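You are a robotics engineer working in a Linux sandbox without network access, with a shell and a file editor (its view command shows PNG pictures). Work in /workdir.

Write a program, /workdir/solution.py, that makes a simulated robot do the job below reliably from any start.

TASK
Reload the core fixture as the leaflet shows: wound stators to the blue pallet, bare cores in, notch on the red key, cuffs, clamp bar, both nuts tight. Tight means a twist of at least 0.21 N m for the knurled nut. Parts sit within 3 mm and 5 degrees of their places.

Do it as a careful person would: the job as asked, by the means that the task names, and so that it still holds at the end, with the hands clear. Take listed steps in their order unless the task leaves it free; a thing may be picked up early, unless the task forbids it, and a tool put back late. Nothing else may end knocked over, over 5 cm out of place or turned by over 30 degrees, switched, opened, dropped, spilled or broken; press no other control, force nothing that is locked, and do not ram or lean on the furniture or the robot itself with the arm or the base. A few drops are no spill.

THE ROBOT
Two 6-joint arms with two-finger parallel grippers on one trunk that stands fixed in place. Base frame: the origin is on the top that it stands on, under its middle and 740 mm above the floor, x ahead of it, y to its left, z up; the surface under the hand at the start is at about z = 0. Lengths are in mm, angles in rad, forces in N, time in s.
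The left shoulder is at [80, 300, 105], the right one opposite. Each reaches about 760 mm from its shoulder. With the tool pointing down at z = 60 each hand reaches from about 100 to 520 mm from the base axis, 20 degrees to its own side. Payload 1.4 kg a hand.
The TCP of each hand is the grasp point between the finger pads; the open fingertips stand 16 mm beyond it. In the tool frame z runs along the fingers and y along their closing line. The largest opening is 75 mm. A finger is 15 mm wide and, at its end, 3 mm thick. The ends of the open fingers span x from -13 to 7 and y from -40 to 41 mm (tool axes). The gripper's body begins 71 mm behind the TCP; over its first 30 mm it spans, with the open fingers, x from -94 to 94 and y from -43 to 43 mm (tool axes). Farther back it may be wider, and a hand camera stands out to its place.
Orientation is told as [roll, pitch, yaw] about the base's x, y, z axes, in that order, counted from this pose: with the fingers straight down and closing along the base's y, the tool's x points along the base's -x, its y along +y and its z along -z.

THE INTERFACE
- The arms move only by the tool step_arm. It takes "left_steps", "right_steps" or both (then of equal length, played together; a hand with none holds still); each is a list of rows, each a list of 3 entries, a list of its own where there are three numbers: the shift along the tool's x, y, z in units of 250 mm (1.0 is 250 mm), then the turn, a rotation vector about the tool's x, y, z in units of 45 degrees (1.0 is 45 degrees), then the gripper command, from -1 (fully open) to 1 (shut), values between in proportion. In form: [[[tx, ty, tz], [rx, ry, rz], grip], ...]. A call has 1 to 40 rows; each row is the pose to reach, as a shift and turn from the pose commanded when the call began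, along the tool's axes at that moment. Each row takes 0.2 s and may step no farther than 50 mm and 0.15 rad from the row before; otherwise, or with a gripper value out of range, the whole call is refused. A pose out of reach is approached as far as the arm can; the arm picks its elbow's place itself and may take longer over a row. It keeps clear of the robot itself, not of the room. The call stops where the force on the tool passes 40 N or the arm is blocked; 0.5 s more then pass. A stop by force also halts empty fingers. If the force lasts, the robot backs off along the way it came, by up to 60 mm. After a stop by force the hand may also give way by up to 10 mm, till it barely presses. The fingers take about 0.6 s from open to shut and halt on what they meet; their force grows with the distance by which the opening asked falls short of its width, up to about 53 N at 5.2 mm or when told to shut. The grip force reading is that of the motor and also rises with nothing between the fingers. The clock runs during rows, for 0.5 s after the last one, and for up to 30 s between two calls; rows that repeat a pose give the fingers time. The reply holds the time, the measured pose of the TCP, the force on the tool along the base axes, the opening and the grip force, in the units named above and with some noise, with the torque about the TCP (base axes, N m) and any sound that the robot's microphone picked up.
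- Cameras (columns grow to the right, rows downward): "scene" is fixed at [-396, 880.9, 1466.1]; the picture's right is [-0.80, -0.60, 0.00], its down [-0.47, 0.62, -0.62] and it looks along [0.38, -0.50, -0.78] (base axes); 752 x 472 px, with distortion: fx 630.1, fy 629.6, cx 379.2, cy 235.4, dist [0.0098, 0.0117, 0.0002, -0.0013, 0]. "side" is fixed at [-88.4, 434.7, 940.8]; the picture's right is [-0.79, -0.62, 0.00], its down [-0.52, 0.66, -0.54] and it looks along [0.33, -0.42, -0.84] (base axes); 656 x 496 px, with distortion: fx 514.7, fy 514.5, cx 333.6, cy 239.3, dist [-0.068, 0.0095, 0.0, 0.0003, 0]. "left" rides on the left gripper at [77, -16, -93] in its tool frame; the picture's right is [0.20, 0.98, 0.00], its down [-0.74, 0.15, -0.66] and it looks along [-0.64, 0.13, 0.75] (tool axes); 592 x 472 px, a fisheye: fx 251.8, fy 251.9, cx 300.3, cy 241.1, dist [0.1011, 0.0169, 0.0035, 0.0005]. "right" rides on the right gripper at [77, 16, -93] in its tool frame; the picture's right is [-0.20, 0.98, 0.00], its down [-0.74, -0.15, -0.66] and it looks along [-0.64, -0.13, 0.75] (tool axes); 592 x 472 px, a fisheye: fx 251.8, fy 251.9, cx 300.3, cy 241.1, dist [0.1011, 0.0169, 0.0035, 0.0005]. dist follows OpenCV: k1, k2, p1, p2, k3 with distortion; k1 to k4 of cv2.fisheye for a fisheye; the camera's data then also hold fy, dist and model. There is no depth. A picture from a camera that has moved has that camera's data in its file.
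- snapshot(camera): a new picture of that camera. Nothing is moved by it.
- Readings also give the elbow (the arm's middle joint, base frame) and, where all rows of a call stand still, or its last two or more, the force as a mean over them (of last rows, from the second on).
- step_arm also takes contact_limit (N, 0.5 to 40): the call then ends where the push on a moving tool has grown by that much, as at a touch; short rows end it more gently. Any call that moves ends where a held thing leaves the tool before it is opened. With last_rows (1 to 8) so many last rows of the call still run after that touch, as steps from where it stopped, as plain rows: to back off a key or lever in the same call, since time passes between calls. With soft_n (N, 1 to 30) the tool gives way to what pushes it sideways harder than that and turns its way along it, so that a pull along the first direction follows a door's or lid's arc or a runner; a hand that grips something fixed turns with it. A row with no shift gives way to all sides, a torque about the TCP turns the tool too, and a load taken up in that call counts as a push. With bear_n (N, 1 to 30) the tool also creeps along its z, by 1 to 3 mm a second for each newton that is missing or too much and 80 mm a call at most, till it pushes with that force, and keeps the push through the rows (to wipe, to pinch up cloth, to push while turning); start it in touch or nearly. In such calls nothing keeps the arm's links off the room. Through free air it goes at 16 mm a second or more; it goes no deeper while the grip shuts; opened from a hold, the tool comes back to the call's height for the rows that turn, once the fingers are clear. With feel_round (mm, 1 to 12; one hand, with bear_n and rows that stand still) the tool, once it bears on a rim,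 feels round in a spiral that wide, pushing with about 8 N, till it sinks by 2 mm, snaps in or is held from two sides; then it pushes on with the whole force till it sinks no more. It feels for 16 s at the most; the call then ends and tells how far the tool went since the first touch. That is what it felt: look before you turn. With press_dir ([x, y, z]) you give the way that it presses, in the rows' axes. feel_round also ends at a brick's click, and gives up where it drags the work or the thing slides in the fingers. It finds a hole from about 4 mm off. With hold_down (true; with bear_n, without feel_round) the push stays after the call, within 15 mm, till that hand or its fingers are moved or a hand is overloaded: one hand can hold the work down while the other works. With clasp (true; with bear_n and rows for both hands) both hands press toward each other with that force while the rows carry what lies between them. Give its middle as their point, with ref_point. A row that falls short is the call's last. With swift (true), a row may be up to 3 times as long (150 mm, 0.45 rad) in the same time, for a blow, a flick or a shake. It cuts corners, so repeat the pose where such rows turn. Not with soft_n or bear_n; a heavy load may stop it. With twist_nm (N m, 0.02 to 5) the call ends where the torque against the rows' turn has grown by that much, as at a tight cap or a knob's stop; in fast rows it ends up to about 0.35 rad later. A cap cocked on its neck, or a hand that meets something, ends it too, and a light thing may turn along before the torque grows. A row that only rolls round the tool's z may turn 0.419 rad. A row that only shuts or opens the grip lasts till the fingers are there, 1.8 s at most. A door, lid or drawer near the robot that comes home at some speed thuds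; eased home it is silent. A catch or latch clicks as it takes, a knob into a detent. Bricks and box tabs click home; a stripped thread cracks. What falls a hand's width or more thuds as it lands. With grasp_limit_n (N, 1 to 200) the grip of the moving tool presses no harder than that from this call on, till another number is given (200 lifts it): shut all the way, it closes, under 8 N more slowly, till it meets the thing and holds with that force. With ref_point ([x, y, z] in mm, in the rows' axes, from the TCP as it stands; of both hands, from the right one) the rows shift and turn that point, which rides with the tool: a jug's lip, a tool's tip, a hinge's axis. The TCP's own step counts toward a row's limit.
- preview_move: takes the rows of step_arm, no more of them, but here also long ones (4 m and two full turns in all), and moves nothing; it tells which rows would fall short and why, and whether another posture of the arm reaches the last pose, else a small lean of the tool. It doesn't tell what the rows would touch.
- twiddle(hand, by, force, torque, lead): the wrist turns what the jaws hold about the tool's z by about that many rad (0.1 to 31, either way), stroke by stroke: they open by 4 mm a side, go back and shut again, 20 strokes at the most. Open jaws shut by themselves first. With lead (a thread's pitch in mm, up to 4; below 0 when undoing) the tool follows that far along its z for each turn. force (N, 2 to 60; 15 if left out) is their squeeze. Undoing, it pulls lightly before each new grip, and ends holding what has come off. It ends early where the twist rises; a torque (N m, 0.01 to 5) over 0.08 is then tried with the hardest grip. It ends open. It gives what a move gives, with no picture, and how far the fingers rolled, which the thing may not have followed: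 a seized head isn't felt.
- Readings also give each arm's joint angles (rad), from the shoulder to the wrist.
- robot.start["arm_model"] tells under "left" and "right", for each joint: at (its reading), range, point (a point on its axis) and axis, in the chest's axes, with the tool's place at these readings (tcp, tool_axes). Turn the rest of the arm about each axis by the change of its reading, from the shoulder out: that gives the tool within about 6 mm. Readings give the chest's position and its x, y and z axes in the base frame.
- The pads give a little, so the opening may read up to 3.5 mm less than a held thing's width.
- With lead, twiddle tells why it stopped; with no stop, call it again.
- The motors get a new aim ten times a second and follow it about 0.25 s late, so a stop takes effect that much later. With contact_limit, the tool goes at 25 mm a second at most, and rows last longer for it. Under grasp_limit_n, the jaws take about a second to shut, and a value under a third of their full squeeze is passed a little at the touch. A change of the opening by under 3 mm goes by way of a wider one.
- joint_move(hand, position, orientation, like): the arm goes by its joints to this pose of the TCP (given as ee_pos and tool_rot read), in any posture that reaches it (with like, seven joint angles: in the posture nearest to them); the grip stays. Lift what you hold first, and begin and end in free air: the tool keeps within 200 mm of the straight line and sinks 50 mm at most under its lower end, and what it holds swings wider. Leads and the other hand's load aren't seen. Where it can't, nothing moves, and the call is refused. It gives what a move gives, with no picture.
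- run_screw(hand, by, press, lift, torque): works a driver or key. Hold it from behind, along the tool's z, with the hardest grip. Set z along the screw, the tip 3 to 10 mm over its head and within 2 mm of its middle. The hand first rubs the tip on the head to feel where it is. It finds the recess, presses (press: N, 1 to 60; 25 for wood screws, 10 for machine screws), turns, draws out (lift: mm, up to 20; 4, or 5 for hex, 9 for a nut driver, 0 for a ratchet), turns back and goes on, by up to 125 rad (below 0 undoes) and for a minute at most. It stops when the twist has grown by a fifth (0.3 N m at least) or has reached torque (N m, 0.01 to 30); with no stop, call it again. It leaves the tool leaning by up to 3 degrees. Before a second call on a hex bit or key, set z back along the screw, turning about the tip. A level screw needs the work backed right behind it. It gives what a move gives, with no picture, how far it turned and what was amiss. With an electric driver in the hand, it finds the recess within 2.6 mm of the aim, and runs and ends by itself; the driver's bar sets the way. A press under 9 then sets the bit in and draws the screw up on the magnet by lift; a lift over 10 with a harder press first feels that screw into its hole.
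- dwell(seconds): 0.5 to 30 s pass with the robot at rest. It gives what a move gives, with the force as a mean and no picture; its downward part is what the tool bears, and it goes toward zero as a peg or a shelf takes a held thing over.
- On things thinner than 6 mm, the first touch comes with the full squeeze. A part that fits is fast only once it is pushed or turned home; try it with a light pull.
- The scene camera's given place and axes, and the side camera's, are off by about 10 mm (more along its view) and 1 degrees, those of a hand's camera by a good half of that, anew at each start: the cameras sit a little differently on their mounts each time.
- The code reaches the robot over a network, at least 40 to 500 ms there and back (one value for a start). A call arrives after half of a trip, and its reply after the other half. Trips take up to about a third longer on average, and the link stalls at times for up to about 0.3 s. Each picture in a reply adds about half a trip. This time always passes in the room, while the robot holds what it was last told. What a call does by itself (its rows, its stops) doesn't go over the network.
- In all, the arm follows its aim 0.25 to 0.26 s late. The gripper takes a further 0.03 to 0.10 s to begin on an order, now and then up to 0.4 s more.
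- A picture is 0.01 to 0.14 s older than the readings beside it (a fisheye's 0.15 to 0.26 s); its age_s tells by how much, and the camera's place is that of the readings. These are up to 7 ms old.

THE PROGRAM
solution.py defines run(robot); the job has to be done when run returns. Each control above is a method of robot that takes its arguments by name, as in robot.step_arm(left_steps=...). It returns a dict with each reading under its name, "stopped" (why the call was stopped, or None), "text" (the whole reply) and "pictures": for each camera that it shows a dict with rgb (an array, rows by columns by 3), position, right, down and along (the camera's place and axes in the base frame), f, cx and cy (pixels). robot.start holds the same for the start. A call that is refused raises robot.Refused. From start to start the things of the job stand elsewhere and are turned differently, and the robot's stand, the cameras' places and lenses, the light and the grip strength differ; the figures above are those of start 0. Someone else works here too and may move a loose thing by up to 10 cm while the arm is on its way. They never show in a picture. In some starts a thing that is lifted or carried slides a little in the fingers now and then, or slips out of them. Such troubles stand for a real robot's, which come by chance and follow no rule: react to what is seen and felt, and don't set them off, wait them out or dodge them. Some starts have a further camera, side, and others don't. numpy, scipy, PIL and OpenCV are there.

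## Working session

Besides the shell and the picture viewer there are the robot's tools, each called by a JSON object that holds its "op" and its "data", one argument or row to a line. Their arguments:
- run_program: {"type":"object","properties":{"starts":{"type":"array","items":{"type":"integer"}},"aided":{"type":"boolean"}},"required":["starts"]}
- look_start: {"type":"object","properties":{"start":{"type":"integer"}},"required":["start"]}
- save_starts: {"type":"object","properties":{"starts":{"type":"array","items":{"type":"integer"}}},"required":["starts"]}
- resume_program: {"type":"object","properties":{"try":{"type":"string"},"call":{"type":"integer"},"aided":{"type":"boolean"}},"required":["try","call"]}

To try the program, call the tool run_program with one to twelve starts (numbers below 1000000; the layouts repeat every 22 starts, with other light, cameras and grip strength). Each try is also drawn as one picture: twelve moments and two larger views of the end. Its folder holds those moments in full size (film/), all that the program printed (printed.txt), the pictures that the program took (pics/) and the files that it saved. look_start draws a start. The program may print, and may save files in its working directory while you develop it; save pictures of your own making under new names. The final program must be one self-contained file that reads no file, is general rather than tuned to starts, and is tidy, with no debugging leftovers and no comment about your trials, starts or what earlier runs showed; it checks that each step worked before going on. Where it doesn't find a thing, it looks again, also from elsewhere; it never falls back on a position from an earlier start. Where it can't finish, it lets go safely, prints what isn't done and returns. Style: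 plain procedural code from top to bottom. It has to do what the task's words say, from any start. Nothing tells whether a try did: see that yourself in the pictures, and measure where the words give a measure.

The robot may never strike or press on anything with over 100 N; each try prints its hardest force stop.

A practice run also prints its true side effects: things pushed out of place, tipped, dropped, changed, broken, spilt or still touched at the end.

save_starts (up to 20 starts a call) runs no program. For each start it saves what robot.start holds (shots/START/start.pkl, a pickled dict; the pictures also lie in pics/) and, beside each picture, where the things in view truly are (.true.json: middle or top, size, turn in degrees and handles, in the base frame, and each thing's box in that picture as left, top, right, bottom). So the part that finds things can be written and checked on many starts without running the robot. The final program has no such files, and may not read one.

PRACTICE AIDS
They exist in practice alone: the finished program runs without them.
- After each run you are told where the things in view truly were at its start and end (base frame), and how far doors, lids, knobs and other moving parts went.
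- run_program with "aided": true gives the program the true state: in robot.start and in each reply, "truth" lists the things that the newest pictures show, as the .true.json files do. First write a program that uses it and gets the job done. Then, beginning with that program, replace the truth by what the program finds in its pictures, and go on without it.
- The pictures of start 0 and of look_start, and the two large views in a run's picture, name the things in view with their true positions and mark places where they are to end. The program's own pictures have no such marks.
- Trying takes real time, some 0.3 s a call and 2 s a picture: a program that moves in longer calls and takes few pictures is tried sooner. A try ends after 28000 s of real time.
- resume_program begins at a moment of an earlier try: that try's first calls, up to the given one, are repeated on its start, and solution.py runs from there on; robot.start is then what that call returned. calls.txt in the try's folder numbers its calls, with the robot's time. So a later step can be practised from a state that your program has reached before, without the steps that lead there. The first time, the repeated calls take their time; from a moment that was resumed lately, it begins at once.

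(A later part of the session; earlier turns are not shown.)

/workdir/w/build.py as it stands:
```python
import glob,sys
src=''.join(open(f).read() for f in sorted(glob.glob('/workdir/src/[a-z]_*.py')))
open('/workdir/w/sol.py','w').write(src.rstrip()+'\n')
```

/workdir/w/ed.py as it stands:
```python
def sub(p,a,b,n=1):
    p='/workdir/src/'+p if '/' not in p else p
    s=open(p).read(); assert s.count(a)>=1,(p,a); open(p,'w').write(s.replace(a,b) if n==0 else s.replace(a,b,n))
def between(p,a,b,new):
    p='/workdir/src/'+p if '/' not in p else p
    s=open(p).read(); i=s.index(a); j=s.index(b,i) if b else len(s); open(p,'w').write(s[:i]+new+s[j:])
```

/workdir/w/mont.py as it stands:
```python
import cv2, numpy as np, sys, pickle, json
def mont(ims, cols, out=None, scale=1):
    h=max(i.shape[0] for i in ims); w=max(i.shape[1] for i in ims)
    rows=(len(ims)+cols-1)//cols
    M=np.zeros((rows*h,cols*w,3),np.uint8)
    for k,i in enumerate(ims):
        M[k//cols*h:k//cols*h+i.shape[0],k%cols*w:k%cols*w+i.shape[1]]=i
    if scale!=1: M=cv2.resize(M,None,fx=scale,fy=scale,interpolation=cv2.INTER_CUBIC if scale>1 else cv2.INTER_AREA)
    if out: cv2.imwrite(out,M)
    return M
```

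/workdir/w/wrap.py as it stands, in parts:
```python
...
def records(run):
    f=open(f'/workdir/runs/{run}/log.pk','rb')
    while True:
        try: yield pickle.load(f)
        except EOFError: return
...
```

{"op": "run_program", "data": {
  "starts": [110,131,134,100,101]
}}

```text
start 110: the program ran to its end; ended at 960 s after 315 calls; force stops 6, the hardest at 50 N; side effects: none; picture: runs/015_start110/film.png
truly, at the start (base frame, mm): small wound stator middle [166.0, -111.0, 25.0], turned 169.0 degrees; small bare core middle [286.0, 208.0, 17.0], turned -22.0 degrees; nylon cuff middle [326.0, 52.0, 9.0], turned -103.0 degrees; small wound stator middle [342.0, -258.0, 29.0], turned 70.0 degrees; small bare core middle [95.0, 128.0, 13.0], turned -107.0 degrees; nylon cuff middle [334.0, -27.0, 9.0], turned 13.0 degrees; small wound stator middle [466.0, -348.0, 25.0], turned 11.0 degrees; small bare core middle [474.0, 251.0, 13.0], turned -158.0 degrees; nylon cuff middle [345.0, -202.0, 9.0], turned 145.0 degrees; small wound stator middle [350.0, -143.0, 25.0], turned -112.0 degrees; small bare core middle [189.0, 341.0, 13.0], turned 109.0 degrees; nylon cuff middle [151.0, -11.0, 9.0], turned -58.0 degrees; clamp bar middle [431.0, -88.0, 16.0], turned -88.0 degrees; knurled nut middle [189.0, -289.0, 9.0], turned 167.0 degrees; knurled nut middle [512.0, -359.0, 9.0], turned 128.0 degrees; mandrel nut middle [390.0, 445.0, 12.0], turned -90.0 degrees
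truly, at the end (base frame, mm): small wound stator middle [241.0, -394.0, 35.0], turned 120.0 degrees; small bare core middle [245.0, 46.0, 43.0], turned -90.0 degrees; nylon cuff middle [245.0, -122.0, 58.0], turned 1.0 degrees; small wound stator middle [319.0, -316.0, 35.0], turned 33.0 degrees; small bare core middle [245.0, -206.0, 43.0], turned -90.0 degrees; nylon cuff middle [244.0, 46.0, 58.0], turned -83.0 degrees; small wound stator middle [319.0, -394.0, 35.0], turned -138.0 degrees; small bare core middle [245.0, -122.0, 43.0], turned -90.0 degrees; nylon cuff middle [245.0, -206.0, 58.0], turned 68.0 degrees; small wound stator middle [241.0, -316.0, 35.0], turned -63.0 degrees; small bare core middle [245.0, -38.0, 43.0], turned -89.0 degrees; nylon cuff middle [245.0, -38.0, 58.0], turned -64.0 degrees; clamp bar middle [244.0, -80.0, 82.0], turned -90.0 degrees; knurled nut middle [245.0, -164.0, 85.0], turned 133.0 degrees; knurled nut middle [245.0, 4.0, 90.0], turned 18.0 degrees; blue pole middle [239.0, 473.0, 25.0], turned 180.0 degrees
EXC ^^
    return umr_minimum(a, axis, None, out, keepdims, initial, where)
ValueError: zero-size array to reduction operation minimum which has no identity

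start 131: the program ran to its end; ended at 3775 s after 1284 calls; force stops 8, the hardest at 60 N; side effects: none; picture: runs/015_start131/film.png
truly, at the start (base frame, mm): small wound stator middle [321.0, -347.0, 25.0], turned -136.0 degrees; small bare core middle [526.0, 127.0, 13.0], turned -55.0 degrees; nylon cuff middle [123.0, -123.0, 9.0], turned 170.0 degrees; small wound stator middle [437.0, 84.0, 25.0], turned 76.0 degrees; small bare core middle [327.0, -53.0, 13.0], turned 120.0 degrees; nylon cuff middle [342.0, -135.0, 9.0], turned -85.0 degrees; small wound stator middle [154.0, -25.0, 25.0], turned -172.0 degrees; small bare core middle [246.0, 92.0, 17.0], turned -80.0 degrees; nylon cuff middle [342.0, -223.0, 9.0], turned 119.0 degrees; small wound stator middle [402.0, -496.0, 25.0], turned 138.0 degrees; small bare core middle [68.0, 147.0, 13.0], turned 32.0 degrees; nylon cuff middle [372.0, -266.0, 9.0], turned -77.0 degrees; clamp bar middle [426.0, -136.0, 16.0], turned -90.0 degrees; knurled nut middle [185.0, -332.0, 9.0], turned 38.0 degrees; knurled nut middle [416.0, -417.0, 9.0], turned -156.0 degrees; mandrel nut middle [390.0, 345.0, 12.0], turned -90.0 degrees
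truly, at the end (base frame, mm): small wound stator middle [319.0, -416.0, 35.0], turned -34.0 degrees; small bare core middle [526.0, 127.0, 13.0], turned -55.0 degrees; nylon cuff middle [123.0, -123.0, 9.0], turned 170.0 degrees; small wound stator middle [241.0, -416.0, 35.0], turned -156.0 degrees; small bare core middle [245.0, -306.0, 43.0], turned -90.0 degrees; nylon cuff middle [346.0, -82.0, 9.0], turned -86.0 degrees; small wound stator middle [241.0, -494.0, 35.0], turned 141.0 degrees; small bare core middle [245.0, -54.0, 43.0], turned -90.0 degrees; nylon cuff middle [244.0, -224.0, 30.0], turned 76.0 degrees; small wound stator middle [319.0, -494.0, 35.0], turned 89.0 degrees; small bare core middle [453.0, 203.0, 13.0], turned -89.0 degrees; nylon cuff middle [247.0, -217.0, 46.0], turned 75.0 degrees; clamp bar middle [245.0, -180.0, 76.0], turned -90.0 degrees; knurled nut middle [245.0, -96.0, 87.0], turned 103.0 degrees; knurled nut middle [245.0, -264.0, 87.0], turned 54.0 degrees; red pole middle [239.0, 497.0, 25.0], turned 180.0 degrees
Not done: core
Not done: cuff
Not done: bar
Not done: nut

start 134: the program ran to its end; ended at 2712 s after 905 calls; force stops 8, the hardest at 49 N; side effects: none; picture: runs/015_start134/film.png
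truly, at the start (base frame, mm): small wound stator middle [356.0, -210.0, 25.0], turned 99.0 degrees; small bare core middle [161.0, -123.0, 13.0], turned -179.0 degrees; nylon cuff middle [374.0, 79.0, 9.0], turned 82.0 degrees; small wound stator middle [245.0, -38.0, 43.0], turned -90.0 degrees; small bare core middle [283.0, 159.0, 17.0], turned 56.0 degrees; nylon cuff middle [348.0, -75.0, 9.0], turned 56.0 degrees; small wound stator middle [178.0, 147.0, 32.0], turned 12.0 degrees; small bare core middle [441.0, 176.0, 13.0], turned -103.0 degrees; nylon cuff middle [573.0, -303.0, 9.0], turned -119.0 degrees; small wound stator middle [337.0, -2.0, 28.0], turned -169.0 degrees; small bare core middle [155.0, 354.0, 13.0], turned 120.0 degrees; nylon cuff middle [334.0, -156.0, 9.0], turned -91.0 degrees; clamp bar middle [427.0, -74.0, 16.0], turned -90.0 degrees; knurled nut middle [124.0, -205.0, 9.0], turned 74.0 degrees; knurled nut middle [459.0, -449.0, 9.0], turned 103.0 degrees; mandrel nut middle [390.0, 445.0, 12.0], turned -90.0 degrees
truly, at the end (base frame, mm): small wound stator middle [319.0, -316.0, 35.0], turned 67.0 degrees; small bare core middle [245.0, -206.0, 43.0], turned -91.0 degrees; nylon cuff middle [245.0, 46.0, 58.0], turned 8.0 degrees; small wound stator middle [319.0, -394.0, 35.0], turned -167.0 degrees; small bare core middle [245.0, 46.0, 43.0], turned -90.0 degrees; nylon cuff middle [245.0, -38.0, 58.0], turned 48.0 degrees; small wound stator middle [241.0, -316.0, 35.0], turned -38.0 degrees; small bare core middle [244.0, -122.0, 46.0], turned -84.0 degrees; nylon cuff middle [453.0, -338.0, 9.0], turned 42.0 degrees; small wound stator middle [241.0, -394.0, 35.0], turned 131.0 degrees; small bare core middle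 [245.0, -38.0, 43.0], turned -90.0 degrees; nylon cuff middle [245.0, -206.0, 58.0], turned -158.0 degrees; clamp bar middle [244.0, -80.0, 82.0], turned -90.0 degrees; knurled nut middle [245.0, -164.0, 83.0], turned -154.0 degrees; knurled nut middle [245.0, 4.0, 90.0], turned 110.0 degrees; blue pole middle [239.0, 473.0, 25.0], turned 180.0 degrees
Not done: cuff
EXC ^^
    return umr_minimum(a, axis, None, out, keepdims, initial, where)
ValueError: zero-size array to reduction operation minimum which has no identity

start 100: the program ran to its end; ended at 1581 s after 444 calls; force stops 0; side effects: none; picture: runs/015_start100/film.png
truly, at the start (base frame, mm): small wound stator middle [247.0, 123.0, 36.0], turned -16.0 degrees; small bare core middle [130.0, 6.0, 13.0], turned -54.0 degrees; nylon cuff middle [332.0, 56.0, 9.0], turned -90.0 degrees; small wound stator middle [305.0, 1.0, 31.0], turned 98.0 degrees; small bare core middle [322.0, 204.0, 17.0], turned -170.0 degrees; nylon cuff middle [135.0, -141.0, 9.0], turned -109.0 degrees; small wound stator middle [403.0, -304.0, 25.0], turned -161.0 degrees; small bare core middle [474.0, 152.0, 13.0], turned 11.0 degrees; nylon cuff middle [320.0, -85.0, 9.0], turned 105.0 degrees; small wound stator middle [308.0, -172.0, 30.0], turned 94.0 degrees; small bare core middle [58.0, 107.0, 13.0], turned -17.0 degrees; nylon cuff middle [446.0, -367.0, 9.0], turned 147.0 degrees; clamp bar middle [426.0, -73.0, 16.0], turned -98.0 degrees; knurled nut middle [185.0, -212.0, 9.0], turned -165.0 degrees; knurled nut middle [314.0, -243.0, 9.0], turned -89.0 degrees; grey core tray middle [298.0, 198.0, 7.0], turned -88.0 degrees
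truly, at the end (base frame, mm): small wound stator middle [241.0, -394.0, 35.0], turned -145.0 degrees; small bare core middle [245.0, -122.0, 43.0], turned -90.0 degrees; nylon cuff middle [245.0, 46.0, 58.0], turned -119.0 degrees; small wound stator middle [319.0, -394.0, 35.0], turned 157.0 degrees; small bare core middle [245.0, -38.0, 43.0], turned -90.0 degrees; nylon cuff middle [245.0, -205.0, 58.0], turned 27.0 degrees; small wound stator middle [319.0, -316.0, 35.0], turned -96.0 degrees; small bare core middle [245.0, 46.0, 43.0], turned -90.0 degrees; nylon cuff middle [245.0, -122.0, 58.0], turned -168.0 degrees; small wound stator middle [241.0, -317.0, 35.0], turned 41.0 degrees; small bare core middle [245.0, -206.0, 43.0], turned -90.0 degrees; nylon cuff middle [244.0, -38.0, 58.0], turned -52.0 degrees; clamp bar middle [291.0, -19.0, 72.0], turned -40.0 degrees; knurled nut middle [245.0, -164.0, 86.0], turned -68.0 degrees; knurled nut middle [532.0, -58.0, 12.0], turned 20.0 degrees; blue pole middle [239.0, 473.0, 25.0], turned 180.0 degrees
Not done: nut

start 101: the program ran to its end; ended at 2834 s after 1074 calls; force stops 0; side effects: none; picture: runs/015_start101/film.png
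truly, at the start (base frame, mm): small wound stator middle [148.0, 4.0, 25.0], turned 25.0 degrees; small bare core middle [106.0, 173.0, 13.0], turned -103.0 degrees; nylon cuff middle [356.0, 52.0, 9.0], turned -97.0 degrees; small wound stator middle [314.0, -38.0, 31.0], turned -66.0 degrees; small bare core middle [160.0, 294.0, 13.0], turned 87.0 degrees; nylon cuff middle [361.0, -41.0, 13.0], turned -101.0 degrees; small wound stator middle [397.0, -336.0, 25.0], turned 138.0 degrees; small bare core middle [429.0, 195.0, 17.0], turned 37.0 degrees; nylon cuff middle [351.0, -135.0, 9.0], turned 127.0 degrees; small wound stator middle [311.0, -215.0, 30.0], turned -99.0 degrees; small bare core middle [335.0, 242.0, 17.0], turned -105.0 degrees; nylon cuff middle [115.0, -142.0, 9.0], turned -146.0 degrees; clamp bar middle [452.0, -100.0, 16.0], turned -82.0 degrees; knurled nut middle [481.0, -331.0, 9.0], turned 38.0 degrees; knurled nut middle [443.0, -439.0, 9.0], turned 87.0 degrees; grey core tray middle [375.0, 194.0, 7.0], turned -95.0 degrees
truly, at the end (base frame, mm): small wound stator middle [319.0, -394.0, 35.0], turned -75.0 degrees; small bare core middle [106.0, 173.0, 13.0], turned -103.0 degrees; nylon cuff middle [244.0, -40.0, 32.0], turned -88.0 degrees; small wound stator middle [241.0, -316.0, 35.0], turned -70.0 degrees; small bare core middle [160.0, 294.0, 13.0], turned 87.0 degrees; nylon cuff middle [248.0, 45.0, 32.0], turned 168.0 degrees; small wound stator middle [319.0, -316.0, 35.0], turned 165.0 degrees; small bare core middle [429.0, 195.0, 17.0], turned 37.0 degrees; nylon cuff middle [244.0, -123.0, 32.0], turned 161.0 degrees; small wound stator middle [241.0, -394.0, 35.0], turned -76.0 degrees; small bare core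 middle [448.0, 369.0, 13.0], turned -87.0 degrees; nylon cuff middle [243.0, -206.0, 31.0], turned 112.0 degrees; clamp bar middle [245.0, -80.0, 76.0], turned -90.0 degrees; knurled nut middle [245.0, -164.0, 85.0], turned -146.0 degrees; knurled nut middle [245.0, 4.0, 90.0], turned 89.0 degrees; mandrel nut middle [390.0, 445.0, 12.0], turned -90.0 degrees
Not done: core
Not done: cuff
EXC ^^
    return umr_minimum(a, axis, None, out, keepdims, initial, where)
ValueError: zero-size array to reduction operation minimum which has no identity
```

```bash
cd /workdir; cat > w/rep.sh <<'E'
#!/bin/bash
# rep.sh run  : notable lines
for d in /workdir/runs/$1*; do echo "== $d  seated: $(grep -c '] SEATED' $d/trace.txt) wobbles: $(grep -c wobble $d/trace.txt)"; grep -E "NOT SEATED|FAILED|STOPPED|REFUSED|SEARCH|MAKE_ROOM|SET_DOWN|SPARE|discover|leads|find False|Error|twiddle|tighten|] end|out of reach|map False|wobble False" $d/trace.txt | cut -c1-${2:-170}; done
E
chmod +x w/rep.sh; w/rep.sh 015 260
```

```text
== /workdir/runs/015_start100  seated: 14 wobbles: 17
[71] NOT SEATED stator tight 0.19 free 0.57 [-0.2  3.2  1.1] [-0.8 -4.1  0.1] tw0.0
[113] NOT SEATED stator tight 0.10 free 0.45 [-2.8  4.6  0.5] [ 0.7  1.1 -0. ] tw-0.0
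[215] PICK FAILED
[246]  find False s0.01 d [0. 0. 0.] r [0. 0. 0.] t3 loc[71. 41.  1.]
[246] SEARCH_NEAR
[246]  discover cuff ['[ 452.  -264.4    8.5] t0 y-178 s0.80']
[286] twiddle fingers rolled: 0.052 | strokes: 3
[287] twiddle fingers rolled: 0.052 | strokes: 3
[288] STOPPED twiddle the arm has no room for the strokes
[288] twiddle fingers rolled: 0.052 | strokes: 3 | stopped: the arm has no room for the strokes
[288]  tighten True [ -4.7  -1.8 -32. ] r[  0   1 -17]
[291]  find False s0.11 d [0. 0. 0.] r [0. 0. 0.] t0 loc[206.  53.   1.]
[291] NOT SEATED nut tight 0.11 free 0.11 [0. 0. 0.] [0. 0. 0.] tw0.0
[293] STOPPED step_arm stopped in row 5 (right hand): the held thing left the tool; the commanded pose is now the measured one
[299]  find False s0.21 d [0. 0. 0.] r [0. 0. 0.] t0 loc[276. 152.   0.]
[299] SEARCH_NEAR
[299]  discover nut []
[301]  discover nut []
[303]  discover nut []
[305]  discover nut []
[319] twiddle fingers rolled: 6.004 | strokes: 7
[320] twiddle fingers rolled: 8.395 | strokes: 7
[321] twiddle fingers rolled: 6.475 | strokes: 5
[321]  tighten True [-1.2  4.  -7.5] r[   0    1 -174]
[324] SEARCH_BENCH
[327]  discover nut []
[329]  discover nut []
[331]  discover nut ['[333.8 -53.1   8.9] t43 y-9 s0.57']
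[343] PICK FAILED
[345]  find False s0.10 d [0. 0. 0.] r [0. 0. 0.] t82 loc[288.  72.   3.]
[345] SEARCH_NEAR
[345]  discover nut []
[347]  discover nut []
[349]  discover nut ['[172.2   2.2  23.9] t35 y-27 s0.35']
[352]  find False s0.02 d [0. 0. 0.] r [0. 0. 0.] t35 loc[123.  57.   3.]
[352] SEARCH_NEAR
[352]  discover nut []
[355]  discover nut ['[207.3  57.7  22.2] t29 y-78 s0.31']
[357]  find False s0.09 d [0. 0. 0.] r [0. 0. 0.] t29 loc[148.  64.   3.]
[357] SEARCH_NEAR
[357]  discover nut []
[359]  discover nut []
[361]  discover nut []
[364]  discover nut []
[364] SEARCH_BENCH
[366]  discover nut []
[368]  discover nut []
[370]  discover nut ['[332.4 -30.4   7.2] t41 y52 s0.58']
[373]  find False s0.22 d [0. 0. 0.] r [0. 0. 0.] t41 loc[124.  47.   1.]
[373] SEARCH_NEAR
[373]  discover nut []
[375]  discover nut []
[377]  discover nut []
[379]  discover nut []
[379] SEARCH_BENCH
[382]  discover nut []
[384]  discover nut []
[386]  discover nut ['[334.  -30.9   6.9] t42 y32 s0.58']
[389]  find False s0.20 d [0. 0. 0.] r [0. 0. 0.] t42 loc[109.  35.   1.]
[389] SEARCH_NEAR
[389]  discover nut []
[391]  discover nut []
[393]  discover nut []
[395]  discover nut []
[395] SEARCH_BENCH
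[398]  discover nut []
[400]  discover nut []
[402]  discover nut ['[334.6 -32.2   7.1] t41 y27 s0.58']
[405]  find False s0.13 d [0. 0. 0.] r [0. 0. 0.] t41 loc[114.  43.   3.]
[405] SEARCH_NEAR
[405]  discover nut []
[407]  discover nut []
[409]  discover nut []
[411]  discover nut []
[411] SEARCH_BENCH
[414]  discover nut []
[416]  discover nut []
[418]  discover nut ['[334.7 -32.8   7.4] t41 y5 s0.59']
[421]  find False s0.19 d [0. 0. 0.] r [0. 0. 0.] t41 loc[110.  38.   2.]
[421] SEARCH_NEAR
[421]  discover nut []
[423]  discover nut []
[425]  discover nut []
[427]  discover nut []
[427] SEARCH_BENCH
[430]  discover nut []
[432]  discover nut []
[434]  discover nut ['[330.2 -23.    7.4] t43 y7 s0.55']
[437]  find False s0.07 d [0. 0. 0.] r [0. 0. 0.] t43 loc[118.  51.   1.]
[437] SEARCH_NEAR
[437]  discover nut []
[439]  discover nut []
[441]  discover nut []
[443]  discover nut []
[444] end 2216s real 188s cpu
== /workdir/runs/015_start101  seated: 6 wobbles: 88
[47] STOPPED step_arm stopped in row 8 (right hand): the held thing left the tool; the commanded pose is now the measured one
[47] BRING FAILED
[49] SEARCH_NEAR
[52]  discover stator ['[152.4  20.7  24.6] t0 y-18 s0.64']
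[81] NOT SEATED stator tight 0.25 free 0.67 [-3.  -2.7 -1. ] [-2.8  0.5  0. ] tw-0.0
[131] PICK FAILED
[147]   wobble False [ 2.9  0.5 23.4] r[1 1 0] F None w55.2
[161] SET_DOWN
[161] SPARE_GOAL
[180]   wobble False [ 0.   1.7 32.5] r[-2  0  0] F [ 0.   1.3 -1.3] w55.4
[193] SET_DOWN
[193] SPARE_GOAL
[212]   wobble False [-2.5  5.5 24.4] r[1 1 2] F [-1.2  3.4 -3.4] w55.2
[225] SET_DOWN
[225] SPARE_GOAL
[244]   wobble False [-0.7  4.9 32.3] r[1 2 1] F [-1.   4.8 -3.4] w55.3
[257] SET_DOWN
[257] SPARE_GOAL
[276]   wobble False [ 1.3 -0.2 26.6] r[ 1  0 -1] F [ 1.3 -2.7 -2.3] w55.6
[289] SET_DOWN
[289] SPARE_GOAL
[308]   wobble False [-2.8  1.1 28.6] r[2 1 0] F [-0.6  0.1 -1.6] w55.4
[321] SET_DOWN
[321] SPARE_GOAL
[340]   wobble False [ 1.7 -1.8 37.2] r[-1  0  0] F [-0.6  3.3 -2.4] w55.5
[353] SET_DOWN
[353] SPARE_GOAL
[372]   wobble False [-0.6  4.6 29.9] r[ 0  0 -1] F [-1.5  4.  -3.3] w55.3
[385] SET_DOWN
[385] SPARE_GOAL
[404]   wobble False [ 1.9 -2.6 32.5] r[1 0 5] F [-0.8 -0.1 -1.1] w55.1
[417] SET_DOWN
[417] SPARE_GOAL
[436]   wobble False [-2.4 -1.6 27.1] r[1 0 0] F [-0.8  0.5 -2.2] w55.3
[449] SET_DOWN
[449] SPARE_GOAL
[469]   wobble False [-5.1  1.7 28.9] r[1 1 0] F [ 0.5 -0.6 -1.7] w55.6
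[482] SET_DOWN
[482] SPARE_GOAL
[502]   wobble False [-2.3  1.2 27.2] r[ 0 -1  2] F [-0.3 -0.2 -2.5] w55.5
[515] SET_DOWN
[515] SPARE_GOAL
[535]   wobble False [ 0.4  2.9 29.7] r[0 1 0] F [ 0.1 -1.7 -1.1] w55.2
[548] SET_DOWN
[548] SPARE_GOAL
[567]   wobble False [ 3.1 -1.  17.1] r[ 0  0 -3] F [  4.3 -10.9  -3. ] w55.3
[580] SET_DOWN
[580] SPARE_GOAL
[599]   wobble False [-1.   0.1 25. ] r[0 0 0] F [ 0.1  0.1 -0.6] w55.5
[612] SET_DOWN
[612] SPARE_GOAL
[651] SET_DOWN
[651] SPARE_GOAL
[670]   wobble False [-1.9  2.3 28.1] r[ 1  0 -1] F [ 0.6 -0.1 -0.6] w55.4
[683] SET_DOWN
[683] SPARE_GOAL
[703] NOT SEATED cuff tight 0.20 free 0.65 [ -0.5   0.5 -22.4] [ -9.  -15.6  -1.2] tw-0.0
[718] NOT SEATED cuff tight 0.14 free 0.70 [ -2.3   0.6 -25.2] [ 8.5 37.   5.4] tw-0.0
[732] NOT SEATED cuff tight 0.15 free 0.76 [  0.2   2.9 -24. ] [16.  -3.4  0.8] tw0.0
[753] NOT SEATED cuff tight 0.10 free 0.54 [  0.1  -2.  -23. ] [-27.2  -5.4  -2. ] tw-0.0
[771]  find False s0.27 d [0. 0. 0.] r [0. 0. 0.] t51 loc[341.  68.   3.]
[771] SEARCH_NEAR
[771]  discover cuff ['[ 320.3 -262.3    8.5] t0 y49 s0.36']
[790] PICK FAILED
[792]  find False s0.07 d [0. 0. 0.] r [0. 0. 0.] t0 loc[166.  89.   2.]
[792] SEARCH_NEAR
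[792]  discover cuff []
[794]  discover cuff []
[796]  discover cuff []
[798]  discover cuff []
[805] PICK FAILED
[816] MAKE_ROOM
[827] MAKE_ROOM
[832] PICK FAILED
[832] MAKE_ROOM
[837] PICK FAILED
[847] PICK FAILED
[855] PICK FAILED
[866] SEARCH_NEAR
[869]  discover cuff ['[ 226.8 -123.1    6.9] t62 y18 s0.67']
[880]  find False s0.25 d [0. 0. 0.] r [0. 0. 0.] t43 loc[370.  96.   1.]
[880] SEARCH_NEAR
[880]  discover cuff ['[281.    7.3   8.7] t0 y-35 s0.53']
[888] PICK FAILED
[910] NOT SEATED bar tight 0.60 free 0.88 [ 0.2 -0.5 -5.4] [0.  0.1 0.2] tw0.4
[924] NOT SEATED bar tight 0.69 free 0.89 [-0.3  0.2 -5.3] [0.2 0.1 0. ] tw-0.2
[938] NOT SEATED bar tight 0.60 free 0.89 [ 0.  -0.7 -5.5] [0.2 0.1 0.4] tw0.2
[963] NOT SEATED bar tight 0.69 free 0.88 [-0.4  0.3 -5.5] [0.1 0.  0.1] tw-0.2
[983] NOT SEATED bar tight 0.61 free 0.88 [ 0.1 -0.5 -5.6] [0.1 0.  0.1] tw-0.1
[1011] twiddle fingers rolled: 6.004 | strokes: 3
[1012] twiddle fingers rolled: 16.057 | strokes: 6
[1013] twiddle fingers rolled: 6.65 | strokes: 6
[1013]  tighten True [  1.7   4.5 -18.2] r[ 0  1 -3]
[1031] STOPPED twiddle the arm has no room for the strokes
[1031] twiddle fingers rolled: 0.052 | strokes: 3 | stopped: the arm has no room for the strokes
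[1031]  tighten True [-2.2  1.5 -0. ] r[-1  1 -7]
[1034] NOT SEATED nut tight 0.24 free 0.63 [ 0.5 -1.1  7.1] [-1.2  0.5  0. ] tw0.0
[1047] STOPPED step_arm stopped in row 5 (left hand): the held thing left the tool; the commanded pose is now the measured one
[1047] BRING FAILED
[1049] SEARCH_NEAR
[1052]  discover nut []
[1054]  discover nut []
[1056]  discover nut []
[1056] SEARCH_BENCH
[1059]  discover nut []
[1061]  discover nut []
[1063]  discover nut []
[1065]  discover nut []
[1067]  discover nut []
[1069]  discover nut []
[1072]  discover nut []
    discover(kind, [view])
  File "/workdir/w/sol.py", line 887, in discover
ValueError: zero-size array to reduction operation minimum which has no identity
[1074] end 3996s real 403s cpu
== /workdir/runs/015_start110  seated: 14 wobbles: 15
[241] STOPPED twiddle the arm has no room for the strokes
[241] twiddle fingers rolled: 3.857 | strokes: 5 | stopped: the arm has no room for the strokes
[241]  tighten True [ 1.2 -1.7 -2.3] r[ -3   2 160]
[244] NOT SEATED nut tight 0.23 free 0.64 [ 2.6 -2.2  2.7] [-0.8 -0.2  0. ] tw-0.0
[253] STOPPED step_arm stopped in row 3 (left hand): the force on the tool passed its limit at 50 N (the readings are from after the stop); the commanded pose is now the measured one
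[253] BRING FAILED
[255] STOPPED step_arm stopped in row 5 (left hand): the force on the tool passed its limit at 45 N (the readings are from after the stop); the commanded pose is now the measured one
[255] BRING FAILED
[257] STOPPED step_arm stopped in row 5 (left hand): the force on the tool passed its limit at 47 N (the readings are from after the stop); the commanded pose is now the measured one
[257] BRING FAILED
[259] STOPPED step_arm stopped in row 5 (left hand): the force on the tool passed its limit at 43 N (the readings are from after the stop); the commanded pose is now the measured one
[259] BRING FAILED
[259] SET_DOWN
[259] SPARE_GOAL
[261] STOPPED step_arm stopped in row 10 (left hand): the force on the tool passed its limit at 40 N (the readings are from after the stop); the commanded pose is now the measured one
[261] BRING FAILED
[261] SPARE_GOAL
[263] STOPPED step_arm stopped in row 6 (left hand): the arm was blocked; the commanded pose is now the measured one
[263] BRING FAILED
[263] SPARE_GOAL
[265] STOPPED step_arm stopped in row 6 (left hand): the arm was blocked; the commanded pose is now the measured one
[265] BRING FAILED
[266] STOPPED step_arm stopped in row 1 (left hand): the force on the tool passed its limit at 40 N (the readings are from after the stop); the commanded pose is now the measured one
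[267] SEARCH_NEAR
[271]  discover nut []
[273]  discover nut []
[275]  discover nut []
[294] twiddle stops so far: 8, the hardest at 50 N | fingers rolled: 6.004 | strokes: 4
[295] twiddle stops so far: 8, the hardest at 50 N | fingers rolled: 9.442 | strokes: 7
[296] twiddle stops so far: 8, the hardest at 50 N | fingers rolled: 9.425 | strokes: 4
[296]  tighten True [ -2.9   0.1 -11.4] r[   1    3 -153]
[299] SEARCH_BENCH
[302]  discover nut []
[304]  discover nut []
[306]  discover nut []
[308]  discover nut []
[310]  discover nut []
[312]  discover nut []
    discover(kind, [view])
  File "/workdir/w/sol.py", line 887, in discover
ValueError: zero-size array to reduction operation minimum which has no identity
[315] end 1310s real 95s cpu
== /workdir/runs/015_start131  seated: 7 wobbles: 110
[72] NOT SEATED stator tight 0.19 free 0.61 [-1.7  3.4  0.8] [-0.7 -1.2 -0. ] tw0.0
[103] NOT SEATED stator tight 0.22 free 0.58 [-1.3  2.4  0.9] [1.2 1.6 0. ] tw-0.0
[145] NOT SEATED stator tight 0.21 free 0.64 [-1.5  3.5  0.4] [ 2.  -1.5  0. ] tw-0.0
[206]   wobble False [-0.9 -1.2 28.7] r[-2  0  0] F [-0.6  0.2 -0.6] w54.9
[219] SET_DOWN
[219] SPARE_GOAL
[257] SET_DOWN
[257] SPARE_GOAL
[292] SET_DOWN
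[292] SPARE_GOAL
[311]   wobble False [-0.3 -1.1 34.8] r[-2  0  0] F [-2.6  4.9 -4.1] w55.4
[324] SET_DOWN
[324] SPARE_GOAL
[343]   wobble False [-0.2  1.1 35.4] r[-2  0  0] F [-4.1  8.1 -5.4] w55.2
[356] SET_DOWN
[356] SPARE_GOAL
[391] SET_DOWN
[391] SPARE_GOAL
[426] SET_DOWN
[426] SPARE_GOAL
[463] SET_DOWN
[463] SPARE_GOAL
[482]   wobble False [ 0.2  0.  35.6] r[-2  0  0] F [-3.7  8.2 -4.8] w55.3
[495] SET_DOWN
[495] SPARE_GOAL
[514]   wobble False [-0.3  0.1 35.9] r[-2  0  1] F [-3.7  8.9 -5.6] w55.2
[527] SET_DOWN
[527] SPARE_GOAL
[562] SET_DOWN
[562] SPARE_GOAL
[581]   wobble False [ 1.  -0.8 35.6] r[-4 -1 -1] F [-3.2  6.  -4.1] w54.8
[594] SET_DOWN
[594] SPARE_GOAL
[629] SET_DOWN
[629] SPARE_GOAL
[664] SET_DOWN
[664] SPARE_GOAL
[683]   wobble False [-0.3  1.1 34.8] r[-2  0  0] F [-4.3  7.4 -5.5] w55.0
[696] SET_DOWN
[696] SPARE_GOAL
[715]   wobble False [-0.2  0.1 34.9] r[-3  0  0] F [-3.5  7.1 -4. ] w55.5
[728] SET_DOWN
[728] SPARE_GOAL
[729] STOPPED step_arm stopped in row 27 (left hand): the held thing left the tool; the commanded pose is now the measured one
[729] BRING FAILED
[731] SEARCH_NEAR
[734]  discover core []
[736]  discover core ['[446.5 199.7  12.1] t0 y-0 s0.58']
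[739]  find False s0.23 d [0. 0. 0.] r [0. 0. 0.] t0 loc[227. 164.   3.]
[739] SEARCH_NEAR
[739]  discover cuff ['[341.1 -82.1   8.4] t0 y-54 s0.72']
[753]  find False s0.25 d [0. 0. 0.] r [0. 0. 0.] t0 loc[386. 295.   1.]
[753] NOT SEATED cuff tight 0.11 free 0.25 [0. 0. 0.] [0. 0. 0.] tw0.0
[755]  find False s0.27 d [0. 0. 0.] r [0. 0. 0.] t0 loc[382. 292.   1.]
[755] SEARCH_NEAR
[755]  discover cuff []
[757]  discover cuff ['[ 239.  -223.    12.4] t39 y55 s0.45']
[771]  find False s0.27 d [0. 0. 0.] r [0. 0. 0.] t0 loc[373. 273.   1.]
[771] NOT SEATED cuff tight 0.18 free 0.27 [0. 0. 0.] [0. 0. 0.] tw0.0
[788] NOT SEATED cuff tight 0.11 free 0.43 [  5.   12.5 -17.3] [-29.5   6.    0.2] tw-0.0
[805] NOT SEATED cuff tight 0.12 free 0.66 [  0.7   2.2 -10.2] [-20.    6.    0.4] tw-0.0
[819] NOT SEATED cuff tight 0.18 free 0.52 [ 1.   1.8 -8.8] [-20.2   7.5   0.7] tw0.0
[834] NOT SEATED cuff tight 0.12 free 0.65 [  1.3   2.4 -10.4] [-20.7   7.4   1.3] tw0.0
[848] NOT SEATED cuff tight 0.14 free 0.67 [  1.3   2.6 -10.7] [-20.4   8.2   1.9] tw0.0
[863] NOT SEATED cuff tight 0.17 free 0.70 [  1.2   3.2 -10.4] [-19.5  10.3   2.1] tw0.0
[878] NOT SEATED cuff tight 0.17 free 0.66 [  1.2   3.9 -11. ] [-19.5  11.5   1.5] tw0.0
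[892] NOT SEATED cuff tight 0.16 free 0.32 [  4.  10. -15.] [-33.9  12.2   2.1] tw0.0
[909] NOT SEATED cuff tight 0.15 free 0.32 [  2.7   9.8 -13.6] [-37.3  17.9   1.3] tw0.0
[925] NOT SEATED cuff tight 0.16 free 0.36 [  2.8  13.4 -14.7] [-30.9  14.6  -2.6] tw-0.0
[940] NOT SEATED cuff tight 0.16 free 0.35 [  1.8  13.9 -13.7] [-33.1  16.3  -4.8] tw0.0
[955] NOT SEATED cuff tight 0.14 free 0.49 [  5.6  15.8 -19.5] [-27.6   9.6  -3.2] tw-0.0
[972] NOT SEATED cuff tight 0.15 free 0.63 [ 1.7  3.9 -0.3] [ 1.6 -1.2 -0. ] tw0.0
[988]  find False s0.27 d [0. 0. 0.] r [0. 0. 0.] t0 loc[300. 214.   2.]
[988] NOT SEATED cuff tight 0.15 free 0.27 [0. 0. 0.] [0. 0. 0.] tw0.0
[1002] NOT SEATED bar tight 0.53 free 0.87 [-0.3 -0.2 -6.2] [-0.1  0.   0.1] tw0.5
[1029] NOT SEATED bar tight 0.42 free 0.78 [ 0.  -1.8 -4.5] [-0.3  0.   0.2] tw0.1
[1044] NOT SEATED bar tight 0.38 free 0.79 [-0.1 -1.6 -4.7] [-0.3  0.1  0.2] tw0.0
[1065] NOT SEATED bar tight 0.40 free 0.80 [-0.  -1.6 -4.7] [-0.4  0.1  0.3] tw0.0
[1081] NOT SEATED bar tight 0.42 free 0.77 [-0.  -1.5 -4.6] [-0.4 -0.   0.3] tw0.1
[1102] NOT SEATED bar tight 0.39 free 0.79 [-0.1 -1.5 -4.6] [-0.4  0.1  0.3] tw0.1
[1128] NOT SEATED bar tight 0.36 free 0.79 [-0.2 -1.7 -4.5] [-0.5  0.1  0.3] tw0.1
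[1144] NOT SEATED bar tight 0.47 free 0.79 [-0.1 -1.2 -4.5] [-0.4  0.   0.4] tw0.2
[1165] NOT SEATED bar tight 0.44 free 0.77 [-0.1 -1.5 -4.5] [-0.4 -0.   0.3] tw0.1
[1177] twiddle fingers rolled: 6.004 | strokes: 6
[1178] twiddle fingers rolled: 9.268 | strokes: 7
[1179] twiddle fingers rolled: 0.995 | strokes: 3
[1179]  tighten True [ -2.5  -1.6 -19.6] r[ 0  1 23]
[1181] STOPPED step_arm stopped in row 4 (right hand): the held thing left the tool; the commanded pose is now the measured one
[1182] NOT SEATED nut tight 0.12 free 0.34 [0.4 2.  1.8] [-0.5  0.1  0. ] tw0.0
[1190] STOPPED step_arm stopped in row 2 (right hand): the force on the tool passed its limit at 40 N (the readings are from after the stop); the commanded pose is now the measured one
[1190] BRING FAILED
[1192] STOPPED step_arm stopped in row 4 (right hand): the force on the tool passed its limit at 43 N (the readings are from after the stop); the commanded pose is now the measured one
[1192] BRING FAILED
[1194] STOPPED step_arm stopped in row 4 (right hand): the force on the tool passed its limit at 60 N (the readings are from after the stop); the commanded pose is now the measured one
[1194] BRING FAILED
[1196] STOPPED step_arm stopped in row 4 (right hand): the force on the tool passed its limit at 44 N (the readings are from after the stop); the commanded pose is now the measured one
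[1196] BRING FAILED
[1196] SET_DOWN
[1196] SPARE_GOAL
[1198] STOPPED step_arm stopped in row 4 (right hand): the force on the tool passed its limit at 50 N (the readings are from after the stop); the commanded pose is now the measured one
[1198] BRING FAILED
[1198] SPARE_GOAL
[1200] STOPPED step_arm stopped in row 4 (right hand): the force on the tool passed its limit at 44 N (the readings are from after the stop); the commanded pose is now the measured one
[1200] BRING FAILED
[1200] SPARE_GOAL
[1202] STOPPED step_arm stopped in row 4 (right hand): the force on the tool passed its limit at 44 N (the readings are from after the stop); the commanded pose is now the measured one
[1202] BRING FAILED
[1203] STOPPED step_arm stopped in row 12 (right hand): the force on the tool passed its limit at 44 N (the readings are from after the stop); the commanded pose is now the measured one
[1211] PICK FAILED
[1229] twiddle stops so far: 8, the hardest at 60 N | fingers rolled: 6.004 | strokes: 7
[1230] twiddle stops so far: 8, the hardest at 60 N | fingers rolled: 8.203 | strokes: 6
[1231] STOPPED twiddle the arm has no room for the strokes
[1231] twiddle stops so far: 8, the hardest at 60 N | fingers rolled: 0.052 | strokes: 3 | stopped: the arm has no room for the strokes
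[1231]  tighten True [  0.   -5.  -13.3] r[  -1    3 -170]
[1234] MAKE_ROOM
[1237]  find False s0.05 d [0. 0. 0.] r [0. 0. 0.] t39 loc[55. 45.  2.]
[1237] SEARCH_NEAR
[1237]  discover cuff ['[273.6 257.9  12.9] t12 y97 s0.56']
[1237] SEARCH_NEAR
[1239]  discover nut []
[1241]  discover nut []
[1243]  discover nut []
[1243] SEARCH_BENCH
[1245]  discover nut []
[1247]  discover nut []
[1249]  discover nut []
[1251]  discover nut ['[ 158.4 -246.6   25.5] t19 y-32 s0.34']
[1254]  find False s0.00 d [0. 0. 0.] r [0. 0. 0.] t19 loc[125.  94.   3.]
[1254] SEARCH_NEAR
[1254]  discover nut []
[1257]  discover nut ['[ 291.9 -375.2   13.3] t37 y109 s0.40']
[1260]  find False s0.09 d [0. 0. 0.] r [0. 0. 0.] t37 loc[87. 40.  0.]
[1260] SEARCH_NEAR
[1260]  discover nut []
[1262]  discover nut []
[1264]  discover nut []
[1266]  discover nut []
[1266] SEARCH_BENCH
[1268]  discover nut []
[1270]  discover nut []
[1272]  discover nut []
[1274]  discover nut ['[ 160.7 -249.7   27.5] t19 y-23 s0.37']
[1277]  find False s0.00 d [0. 0. 0.] r [0. 0. 0.] t19 loc[181. 126.   3.]
[1277] SEARCH_NEAR
[1277]  discover nut []
[1280]  discover nut ['[ 290.  -374.4   15.5] t40 y115 s0.41']
[1283]  find False s0.06 d [0. 0. 0.] r [0. 0. 0.] t40 loc[89. 42.  1.]
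[1283] SEARCH_NEAR
[1283]  discover nut ['[ 161.7 -360.6   13.6] t40 y166 s0.94']
[1284] end 4855s real 377s cpu
== /workdir/runs/015_start134  seated: 13 wobbles: 75
[56]  find False s0.19 d [0. 0. 0.] r [0. 0. 0.] t0 loc[322. 152.   6.]
[56] SEARCH_NEAR
[56]  discover stator ['[ 314.4 -227.4   23.7] t0 y153 s0.60']
[57] REFUSED joint_move it found no way there; nothing moved
[91]  leads 0.10
[94]  leads 0.38
[100] SET_DOWN
[136] NOT SEATED core tight 0.23 free 0.45 [-3.3  1.1 -1.3] [ 2.  -1.5  1.2] tw4.2
[193] NOT SEATED core tight 0.35 free 0.64 [-4.3  0.4 -3.3] [ 1.  -0.  -0.4] tw1.7
[226]   wobble False [ 1.5 -0.6 34.7] r[-1 -1  1] F [-2.8  8.1 -3.9] w55.1
[239] SET_DOWN
[239] SPARE_GOAL
[258]   wobble False [ 0.3 -0.5 33.2] r[-1  1  0] F [-3.7  5.3 -5.3] w55.3
[308] NOT SEATED cuff tight 0.21 free 0.73 [-4.6 -1.7  0.2] [-1.   0.6  0. ] tw-0.0
[357] NOT SEATED cuff tight 0.40 free 0.46 [ 1.3  4.3 -5. ] [23.3 -5.  -2.1] tw-0.0
[372]  find False s0.30 d [0. 0. 0.] r [0. 0. 0.] t0 loc[269. 190.   0.]
[372] NOT SEATED cuff tight 0.10 free 0.30 [0. 0. 0.] [0. 0. 0.] tw0.0
[406] SET_DOWN
[406] SPARE_GOAL
[441] SET_DOWN
[441] SPARE_GOAL
[476] SET_DOWN
[476] SPARE_GOAL
[511] SET_DOWN
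[511] SPARE_GOAL
[546] SET_DOWN
[546] SPARE_GOAL
[581] SET_DOWN
[581] SPARE_GOAL
[616] SET_DOWN
[616] SPARE_GOAL
[651] SET_DOWN
[651] SPARE_GOAL
[686] SET_DOWN
[686] SPARE_GOAL
[721] SET_DOWN
[721] SPARE_GOAL
[756] SET_DOWN
[756] SPARE_GOAL
[792] SET_DOWN
[792] SPARE_GOAL
[830] STOPPED twiddle the arm has no room for the strokes
[830] twiddle fingers rolled: 0.367 | strokes: 3 | stopped: the arm has no room for the strokes
[830]  tighten True [-2.2  1.7 -2.8] r[-1  0 -4]
[833] NOT SEATED nut tight 0.24 free 0.58 [ 2.  -3.4  1.4] [-1.1 -0.6  0. ] tw0.0
[843] STOPPED step_arm stopped in row 3 (left hand): the force on the tool passed its limit at 48 N (the readings are from after the stop); the commanded pose is now the measured one
[843] BRING FAILED
[845] STOPPED step_arm stopped in row 5 (left hand): the force on the tool passed its limit at 49 N (the readings are from after the stop); the commanded pose is now the measured one
[845] BRING FAILED
[847] STOPPED step_arm stopped in row 5 (left hand): the force on the tool passed its limit at 47 N (the readings are from after the stop); the commanded pose is now the measured one
[847] BRING FAILED
[849] STOPPED step_arm stopped in row 5 (left hand): the force on the tool passed its limit at 45 N (the readings are from after the stop); the commanded pose is now the measured one
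[849] BRING FAILED
[849] SET_DOWN
[849] SPARE_GOAL
[851] STOPPED step_arm stopped in row 5 (left hand): the force on the tool passed its limit at 48 N (the readings are from after the stop); the commanded pose is now the measured one
[851] BRING FAILED
[851] SPARE_GOAL
[853] STOPPED step_arm stopped in row 5 (left hand): the force on the tool passed its limit at 41 N (the readings are from after the stop); the commanded pose is now the measured one
[853] BRING FAILED
[853] SPARE_GOAL
[855] STOPPED step_arm stopped in row 5 (left hand): the force on the tool passed its limit at 47 N (the readings are from after the stop); the commanded pose is now the measured one
[855] BRING FAILED
[857] STOPPED step_arm stopped in row 1 (left hand): the force on the tool passed its limit at 46 N (the readings are from after the stop); the commanded pose is now the measured one
[877] twiddle stops so far: 8, the hardest at 49 N | fingers rolled: 6.004 | strokes: 4
[878] twiddle stops so far: 8, the hardest at 49 N | fingers rolled: 18.85 | strokes: 7
[879] twiddle stops so far: 8, the hardest at 49 N | fingers rolled: 12.915 | strokes: 5
[879]  tighten True [-6.2  6.5 -7.6] r[  -1   -6 -145]
[882] MAKE_ROOM
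[882] SEARCH_NEAR
[885]  discover nut []
[887]  discover nut []
[889]  discover nut []
[889] SEARCH_BENCH
[891]  discover nut []
[893]  discover nut []
[895]  discover nut []
[897]  discover nut []
[899]  discover nut []
[901]  discover nut []
    discover(kind, [view])
  File "/workdir/w/sol.py", line 887, in discover
ValueError: zero-size array to reduction operation minimum which has no identity
[904] end 3869s real 228s cpu
```

```bash
cd /workdir
cd w; cat > t26.py <<'E'
from dev import *
np.set_printoptions(precision=2)
for run in sys.argv[1:]:
  last=None
  for r in records(run):
    if r[0]=='call' and r[2]!='snapshot':
        d=r[4]
        if r[2]=='twiddle':
            h=r[3]['hand']; J=lambda d:np.delete(np.array(d[h+'_joint angles']),2)
            print(run[-3:],r[1],h[0],'by',r[3]['by'],'dt%.0f'%(d['clock']-last['clock']),'q',J(last)[3:],J(d)[3:],'dp',(np.array(d[h+'_ee_pos'])-last[h+'_ee_pos']).round(1),'w',d[h+'_gripper_width'],'Fz',d[h+'_contact_force'][2],{k:v for k,v in d.items() if not k.startswith(('left','right','chest','clock','text','stops'))})
        last=d
E
python t26.py 015_start110 015_start100 015_start101 015_start134 | cut -c1-260; python - <<'E'
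from wrap import records
for r in records('015_start110'):
    if r[0]=='call' and r[1]==295: print([l for l in r[4]['text'].split('\n') if not l.startswith('left')])
E
```

```text
110 241 r by 6 dt34 q [ 1.28  1.59 -1.61] [1.27 1.61 1.65] dp [ 0.1  1.8 -8.1] w 27.3 Fz 1.9 {'stopped': 'the arm has no room for the strokes', 'fingers rolled': 3.857, 'strokes': 5}
110 294 r by 6 dt30 q [ 1.22  1.55 -0.78] [ 1.22  1.55 -1.21] dp [ 0.7 -1.3 -3.4] w 41.8 Fz -0.3 {'stopped': None, 'fingers rolled': 6.004, 'strokes': 4}
110 295 r by 31 dt62 q [ 1.22  1.55 -1.21] [1.2  1.55 1.55] dp [ 3.8  1.1 -5.6] w 62.6 Fz 0.4 {'stopped': None, 'fingers rolled': 9.442, 'strokes': 7}
110 296 r by 31 dt76 q [1.2  1.55 1.55] [1.16 1.55 1.57] dp [-5.1  1.2 -7.6] w 74.5 Fz 1.1 {'stopped': None, 'fingers rolled': 9.425, 'strokes': 4}
100 286 r by 6 dt65 q [1.29 1.54 1.74] [1.17 1.54 2.05] dp [ -2.   -0.2 -30.2] w 75.1 Fz -0.1 {'stopped': None, 'fingers rolled': 0.052, 'strokes': 3}
100 287 r by 31 dt62 q [1.17 1.54 2.05] [1.12 1.52 2.05] dp [ -1.3   2.  -12.7] w 75.0 Fz 1.6 {'stopped': None, 'fingers rolled': 0.052, 'strokes': 3}
100 288 r by 31 dt54 q [1.12 1.52 2.05] [1.15 1.52 2.05] dp [-0.8 -2.7  3.3] w 60.1 Fz 1.0 {'stopped': 'the arm has no room for the strokes', 'fingers rolled': 0.052, 'strokes': 3}
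100 319 r by 6 dt46 q [ 1.26  1.51 -0.85] [ 1.26  1.5  -0.28] dp [ 1.2  0.6 -1.2] w 41.9 Fz -1.7 {'stopped': None, 'fingers rolled': 6.004, 'strokes': 7}
100 320 r by 31 dt84 q [ 1.26  1.5  -0.28] [1.25 1.49 1.68] dp [-1.4  0.7 -3.4] w 74.6 Fz 0.3 {'stopped': None, 'fingers rolled': 8.395, 'strokes': 7}
100 321 r by 31 dt76 q [1.25 1.49 1.68] [1.22 1.5  1.87] dp [-2.2  4.3 -6.5] w 74.6 Fz 1.6 {'stopped': None, 'fingers rolled': 6.475, 'strokes': 5}
101 1011 r by 6 dt38 q [1.27 1.56 1.62] [1.24 1.56 1.33] dp [ 1.8  7.2 -7.2] w 61.8 Fz 0.7 {'stopped': None, 'fingers rolled': 6.004, 'strokes': 3}
101 1012 r by 31 dt70 q [1.24 1.56 1.33] [1.2  1.56 1.36] dp [ -1.5   1.6 -10.1] w 41.8 Fz 0.6 {'stopped': None, 'fingers rolled': 16.057, 'strokes': 6}
101 1013 r by 31 dt84 q [1.2  1.56 1.36] [1.18 1.56 1.67] dp [ 2.1 -3.9 -6.7] w 75.1 Fz 0.0 {'stopped': None, 'fingers rolled': 6.65, 'strokes': 6}
101 1031 r by 6 dt27 q [1.29 1.59 1.75] [1.29 1.59 1.89] dp [-2.1  2.8 -8.5] w 27.3 Fz 0.9 {'stopped': 'the arm has no room for the strokes', 'fingers rolled': 0.052, 'strokes': 3}
134 830 r by 6 dt28 q [1.23 1.6  1.65] [1.23 1.6  1.75] dp [-3.8  3.7 -8.2] w 27.5 Fz 2.0 {'stopped': 'the arm has no room for the strokes', 'fingers rolled': 0.367, 'strokes': 3}
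134 877 r by 6 dt30 q [ 1.23  1.6  -0.73] [ 1.22  1.62 -1.11] dp [-0.4  0.7 -2.6] w 41.6 Fz -1.4 {'stopped': None, 'fingers rolled': 6.004, 'strokes': 4}
134 878 r by 31 dt70 q [ 1.22  1.62 -1.11] [1.19 1.61 1.33] dp [ 1.   4.3 -8.1] w 41.6 Fz 0.1 {'stopped': None, 'fingers rolled': 18.85, 'strokes': 7}
134 879 r by 31 dt61 q [1.19 1.61 1.33] [1.18 1.61 1.51] dp [-3.6  2.1 -4.9] w 42.2 Fz 2.1 {'stopped': None, 'fingers rolled': 12.915, 'strokes': 5}
['clock: 846.3', 'right_ee_pos: [248.4, -161.1, 100.6]', 'right_tool_rot: [0.03, 0.023, -1.124]', 'right_contact_force: [2.1, 1.7, 0.4]', 'right_mean force: [1.99, 0.97, 1.15]', 'right_wrist_torque: [-0.08, 0.04, 0.03]', 'right_gripper_width: 62.6', 'right_grasp_force: 0.0', 'right_joint angles: [0.431, -0.183, 0.0, 2.093, 1.203, 1.548, 1.555]', 'right_elbow: [35.3, -313.2, 364.2]', 'chest position: [0.0, 0.0, 105.0]', 'chest axes: [[1.0, 0.0, 0.0], [0.0, 1.0, 0.0], [0.0, 0.0, 1.0]]', 'stops so far: 8, the hardest at 50 N', 'fingers rolled: 9.442', 'strokes: 7']
```

```bash
cd /workdir; sed -n '/^\[22[0-9]\] plan nut/,/^\[251\]/p' runs/015_start110/trace.txt | cut -c1-170; echo; sed -n '/^\[11[0-9]\] plan core/,/^\[162\]/p' runs/015_start101/trace.txt | cut -c1-150
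```

```text
[229] plan nut [ 506.1 -356.2    8.5] t0 y35 right c5 seat ('nut', 1) th0.0 
[231]  find True s0.75 d [0.4 1.4 0.5] r [-0.  0.  0.] t0 loc[176. 125.   3.]
[231] plan nut [ 506.5 -354.8    9. ] t0 y35 right c0 seat ('nut', 1) th0.0 
[233]  shut at [-1.5 -0.4  1.7]
[234]  width 26.9
[237]  hold s0.36 d [-2.9 -0.3  6.2] r [ 0.2 -0.8  0. ] loc[125.  96.   2.] now [-4.9  1.2 23.6] r[0 2 0]
[240]   wobble True [-1.6  0.7  5. ] r[0 0 0] F [-1.1  0.3  0.6] w26.8
[241] STOPPED twiddle the arm has no room for the strokes
[241] twiddle fingers rolled: 3.857 | strokes: 5 | stopped: the arm has no room for the strokes
[241]  tighten True [ 1.2 -1.7 -2.3] r[ -3   2 160]
[244]  find True s0.64 d [ 2.6 -2.2  2.7] r [-0.8 -0.2  0. ] t1 loc[208. 160.   1.]
[244] NOT SEATED nut tight 0.23 free 0.64 [ 2.6 -2.2  2.7] [-0.8 -0.2  0. ] tw-0.0
[244] plan nut [239.5   2.5  85.7] t1 y120 left c0 seat ('nut', 1) th0.0 
[248]  find True s0.75 d [-4.8  1.9  0.8] r [-1.5  0.   0. ] t2 loc[259. 156.   2.]
[248] plan nut [234.7   4.4  86.5] t2 y120 left c-5 seat ('nut', 1) th0.0 
[250]  shut at [ 0.9 -0.3 -2.3]
[251]  width 26.9
```

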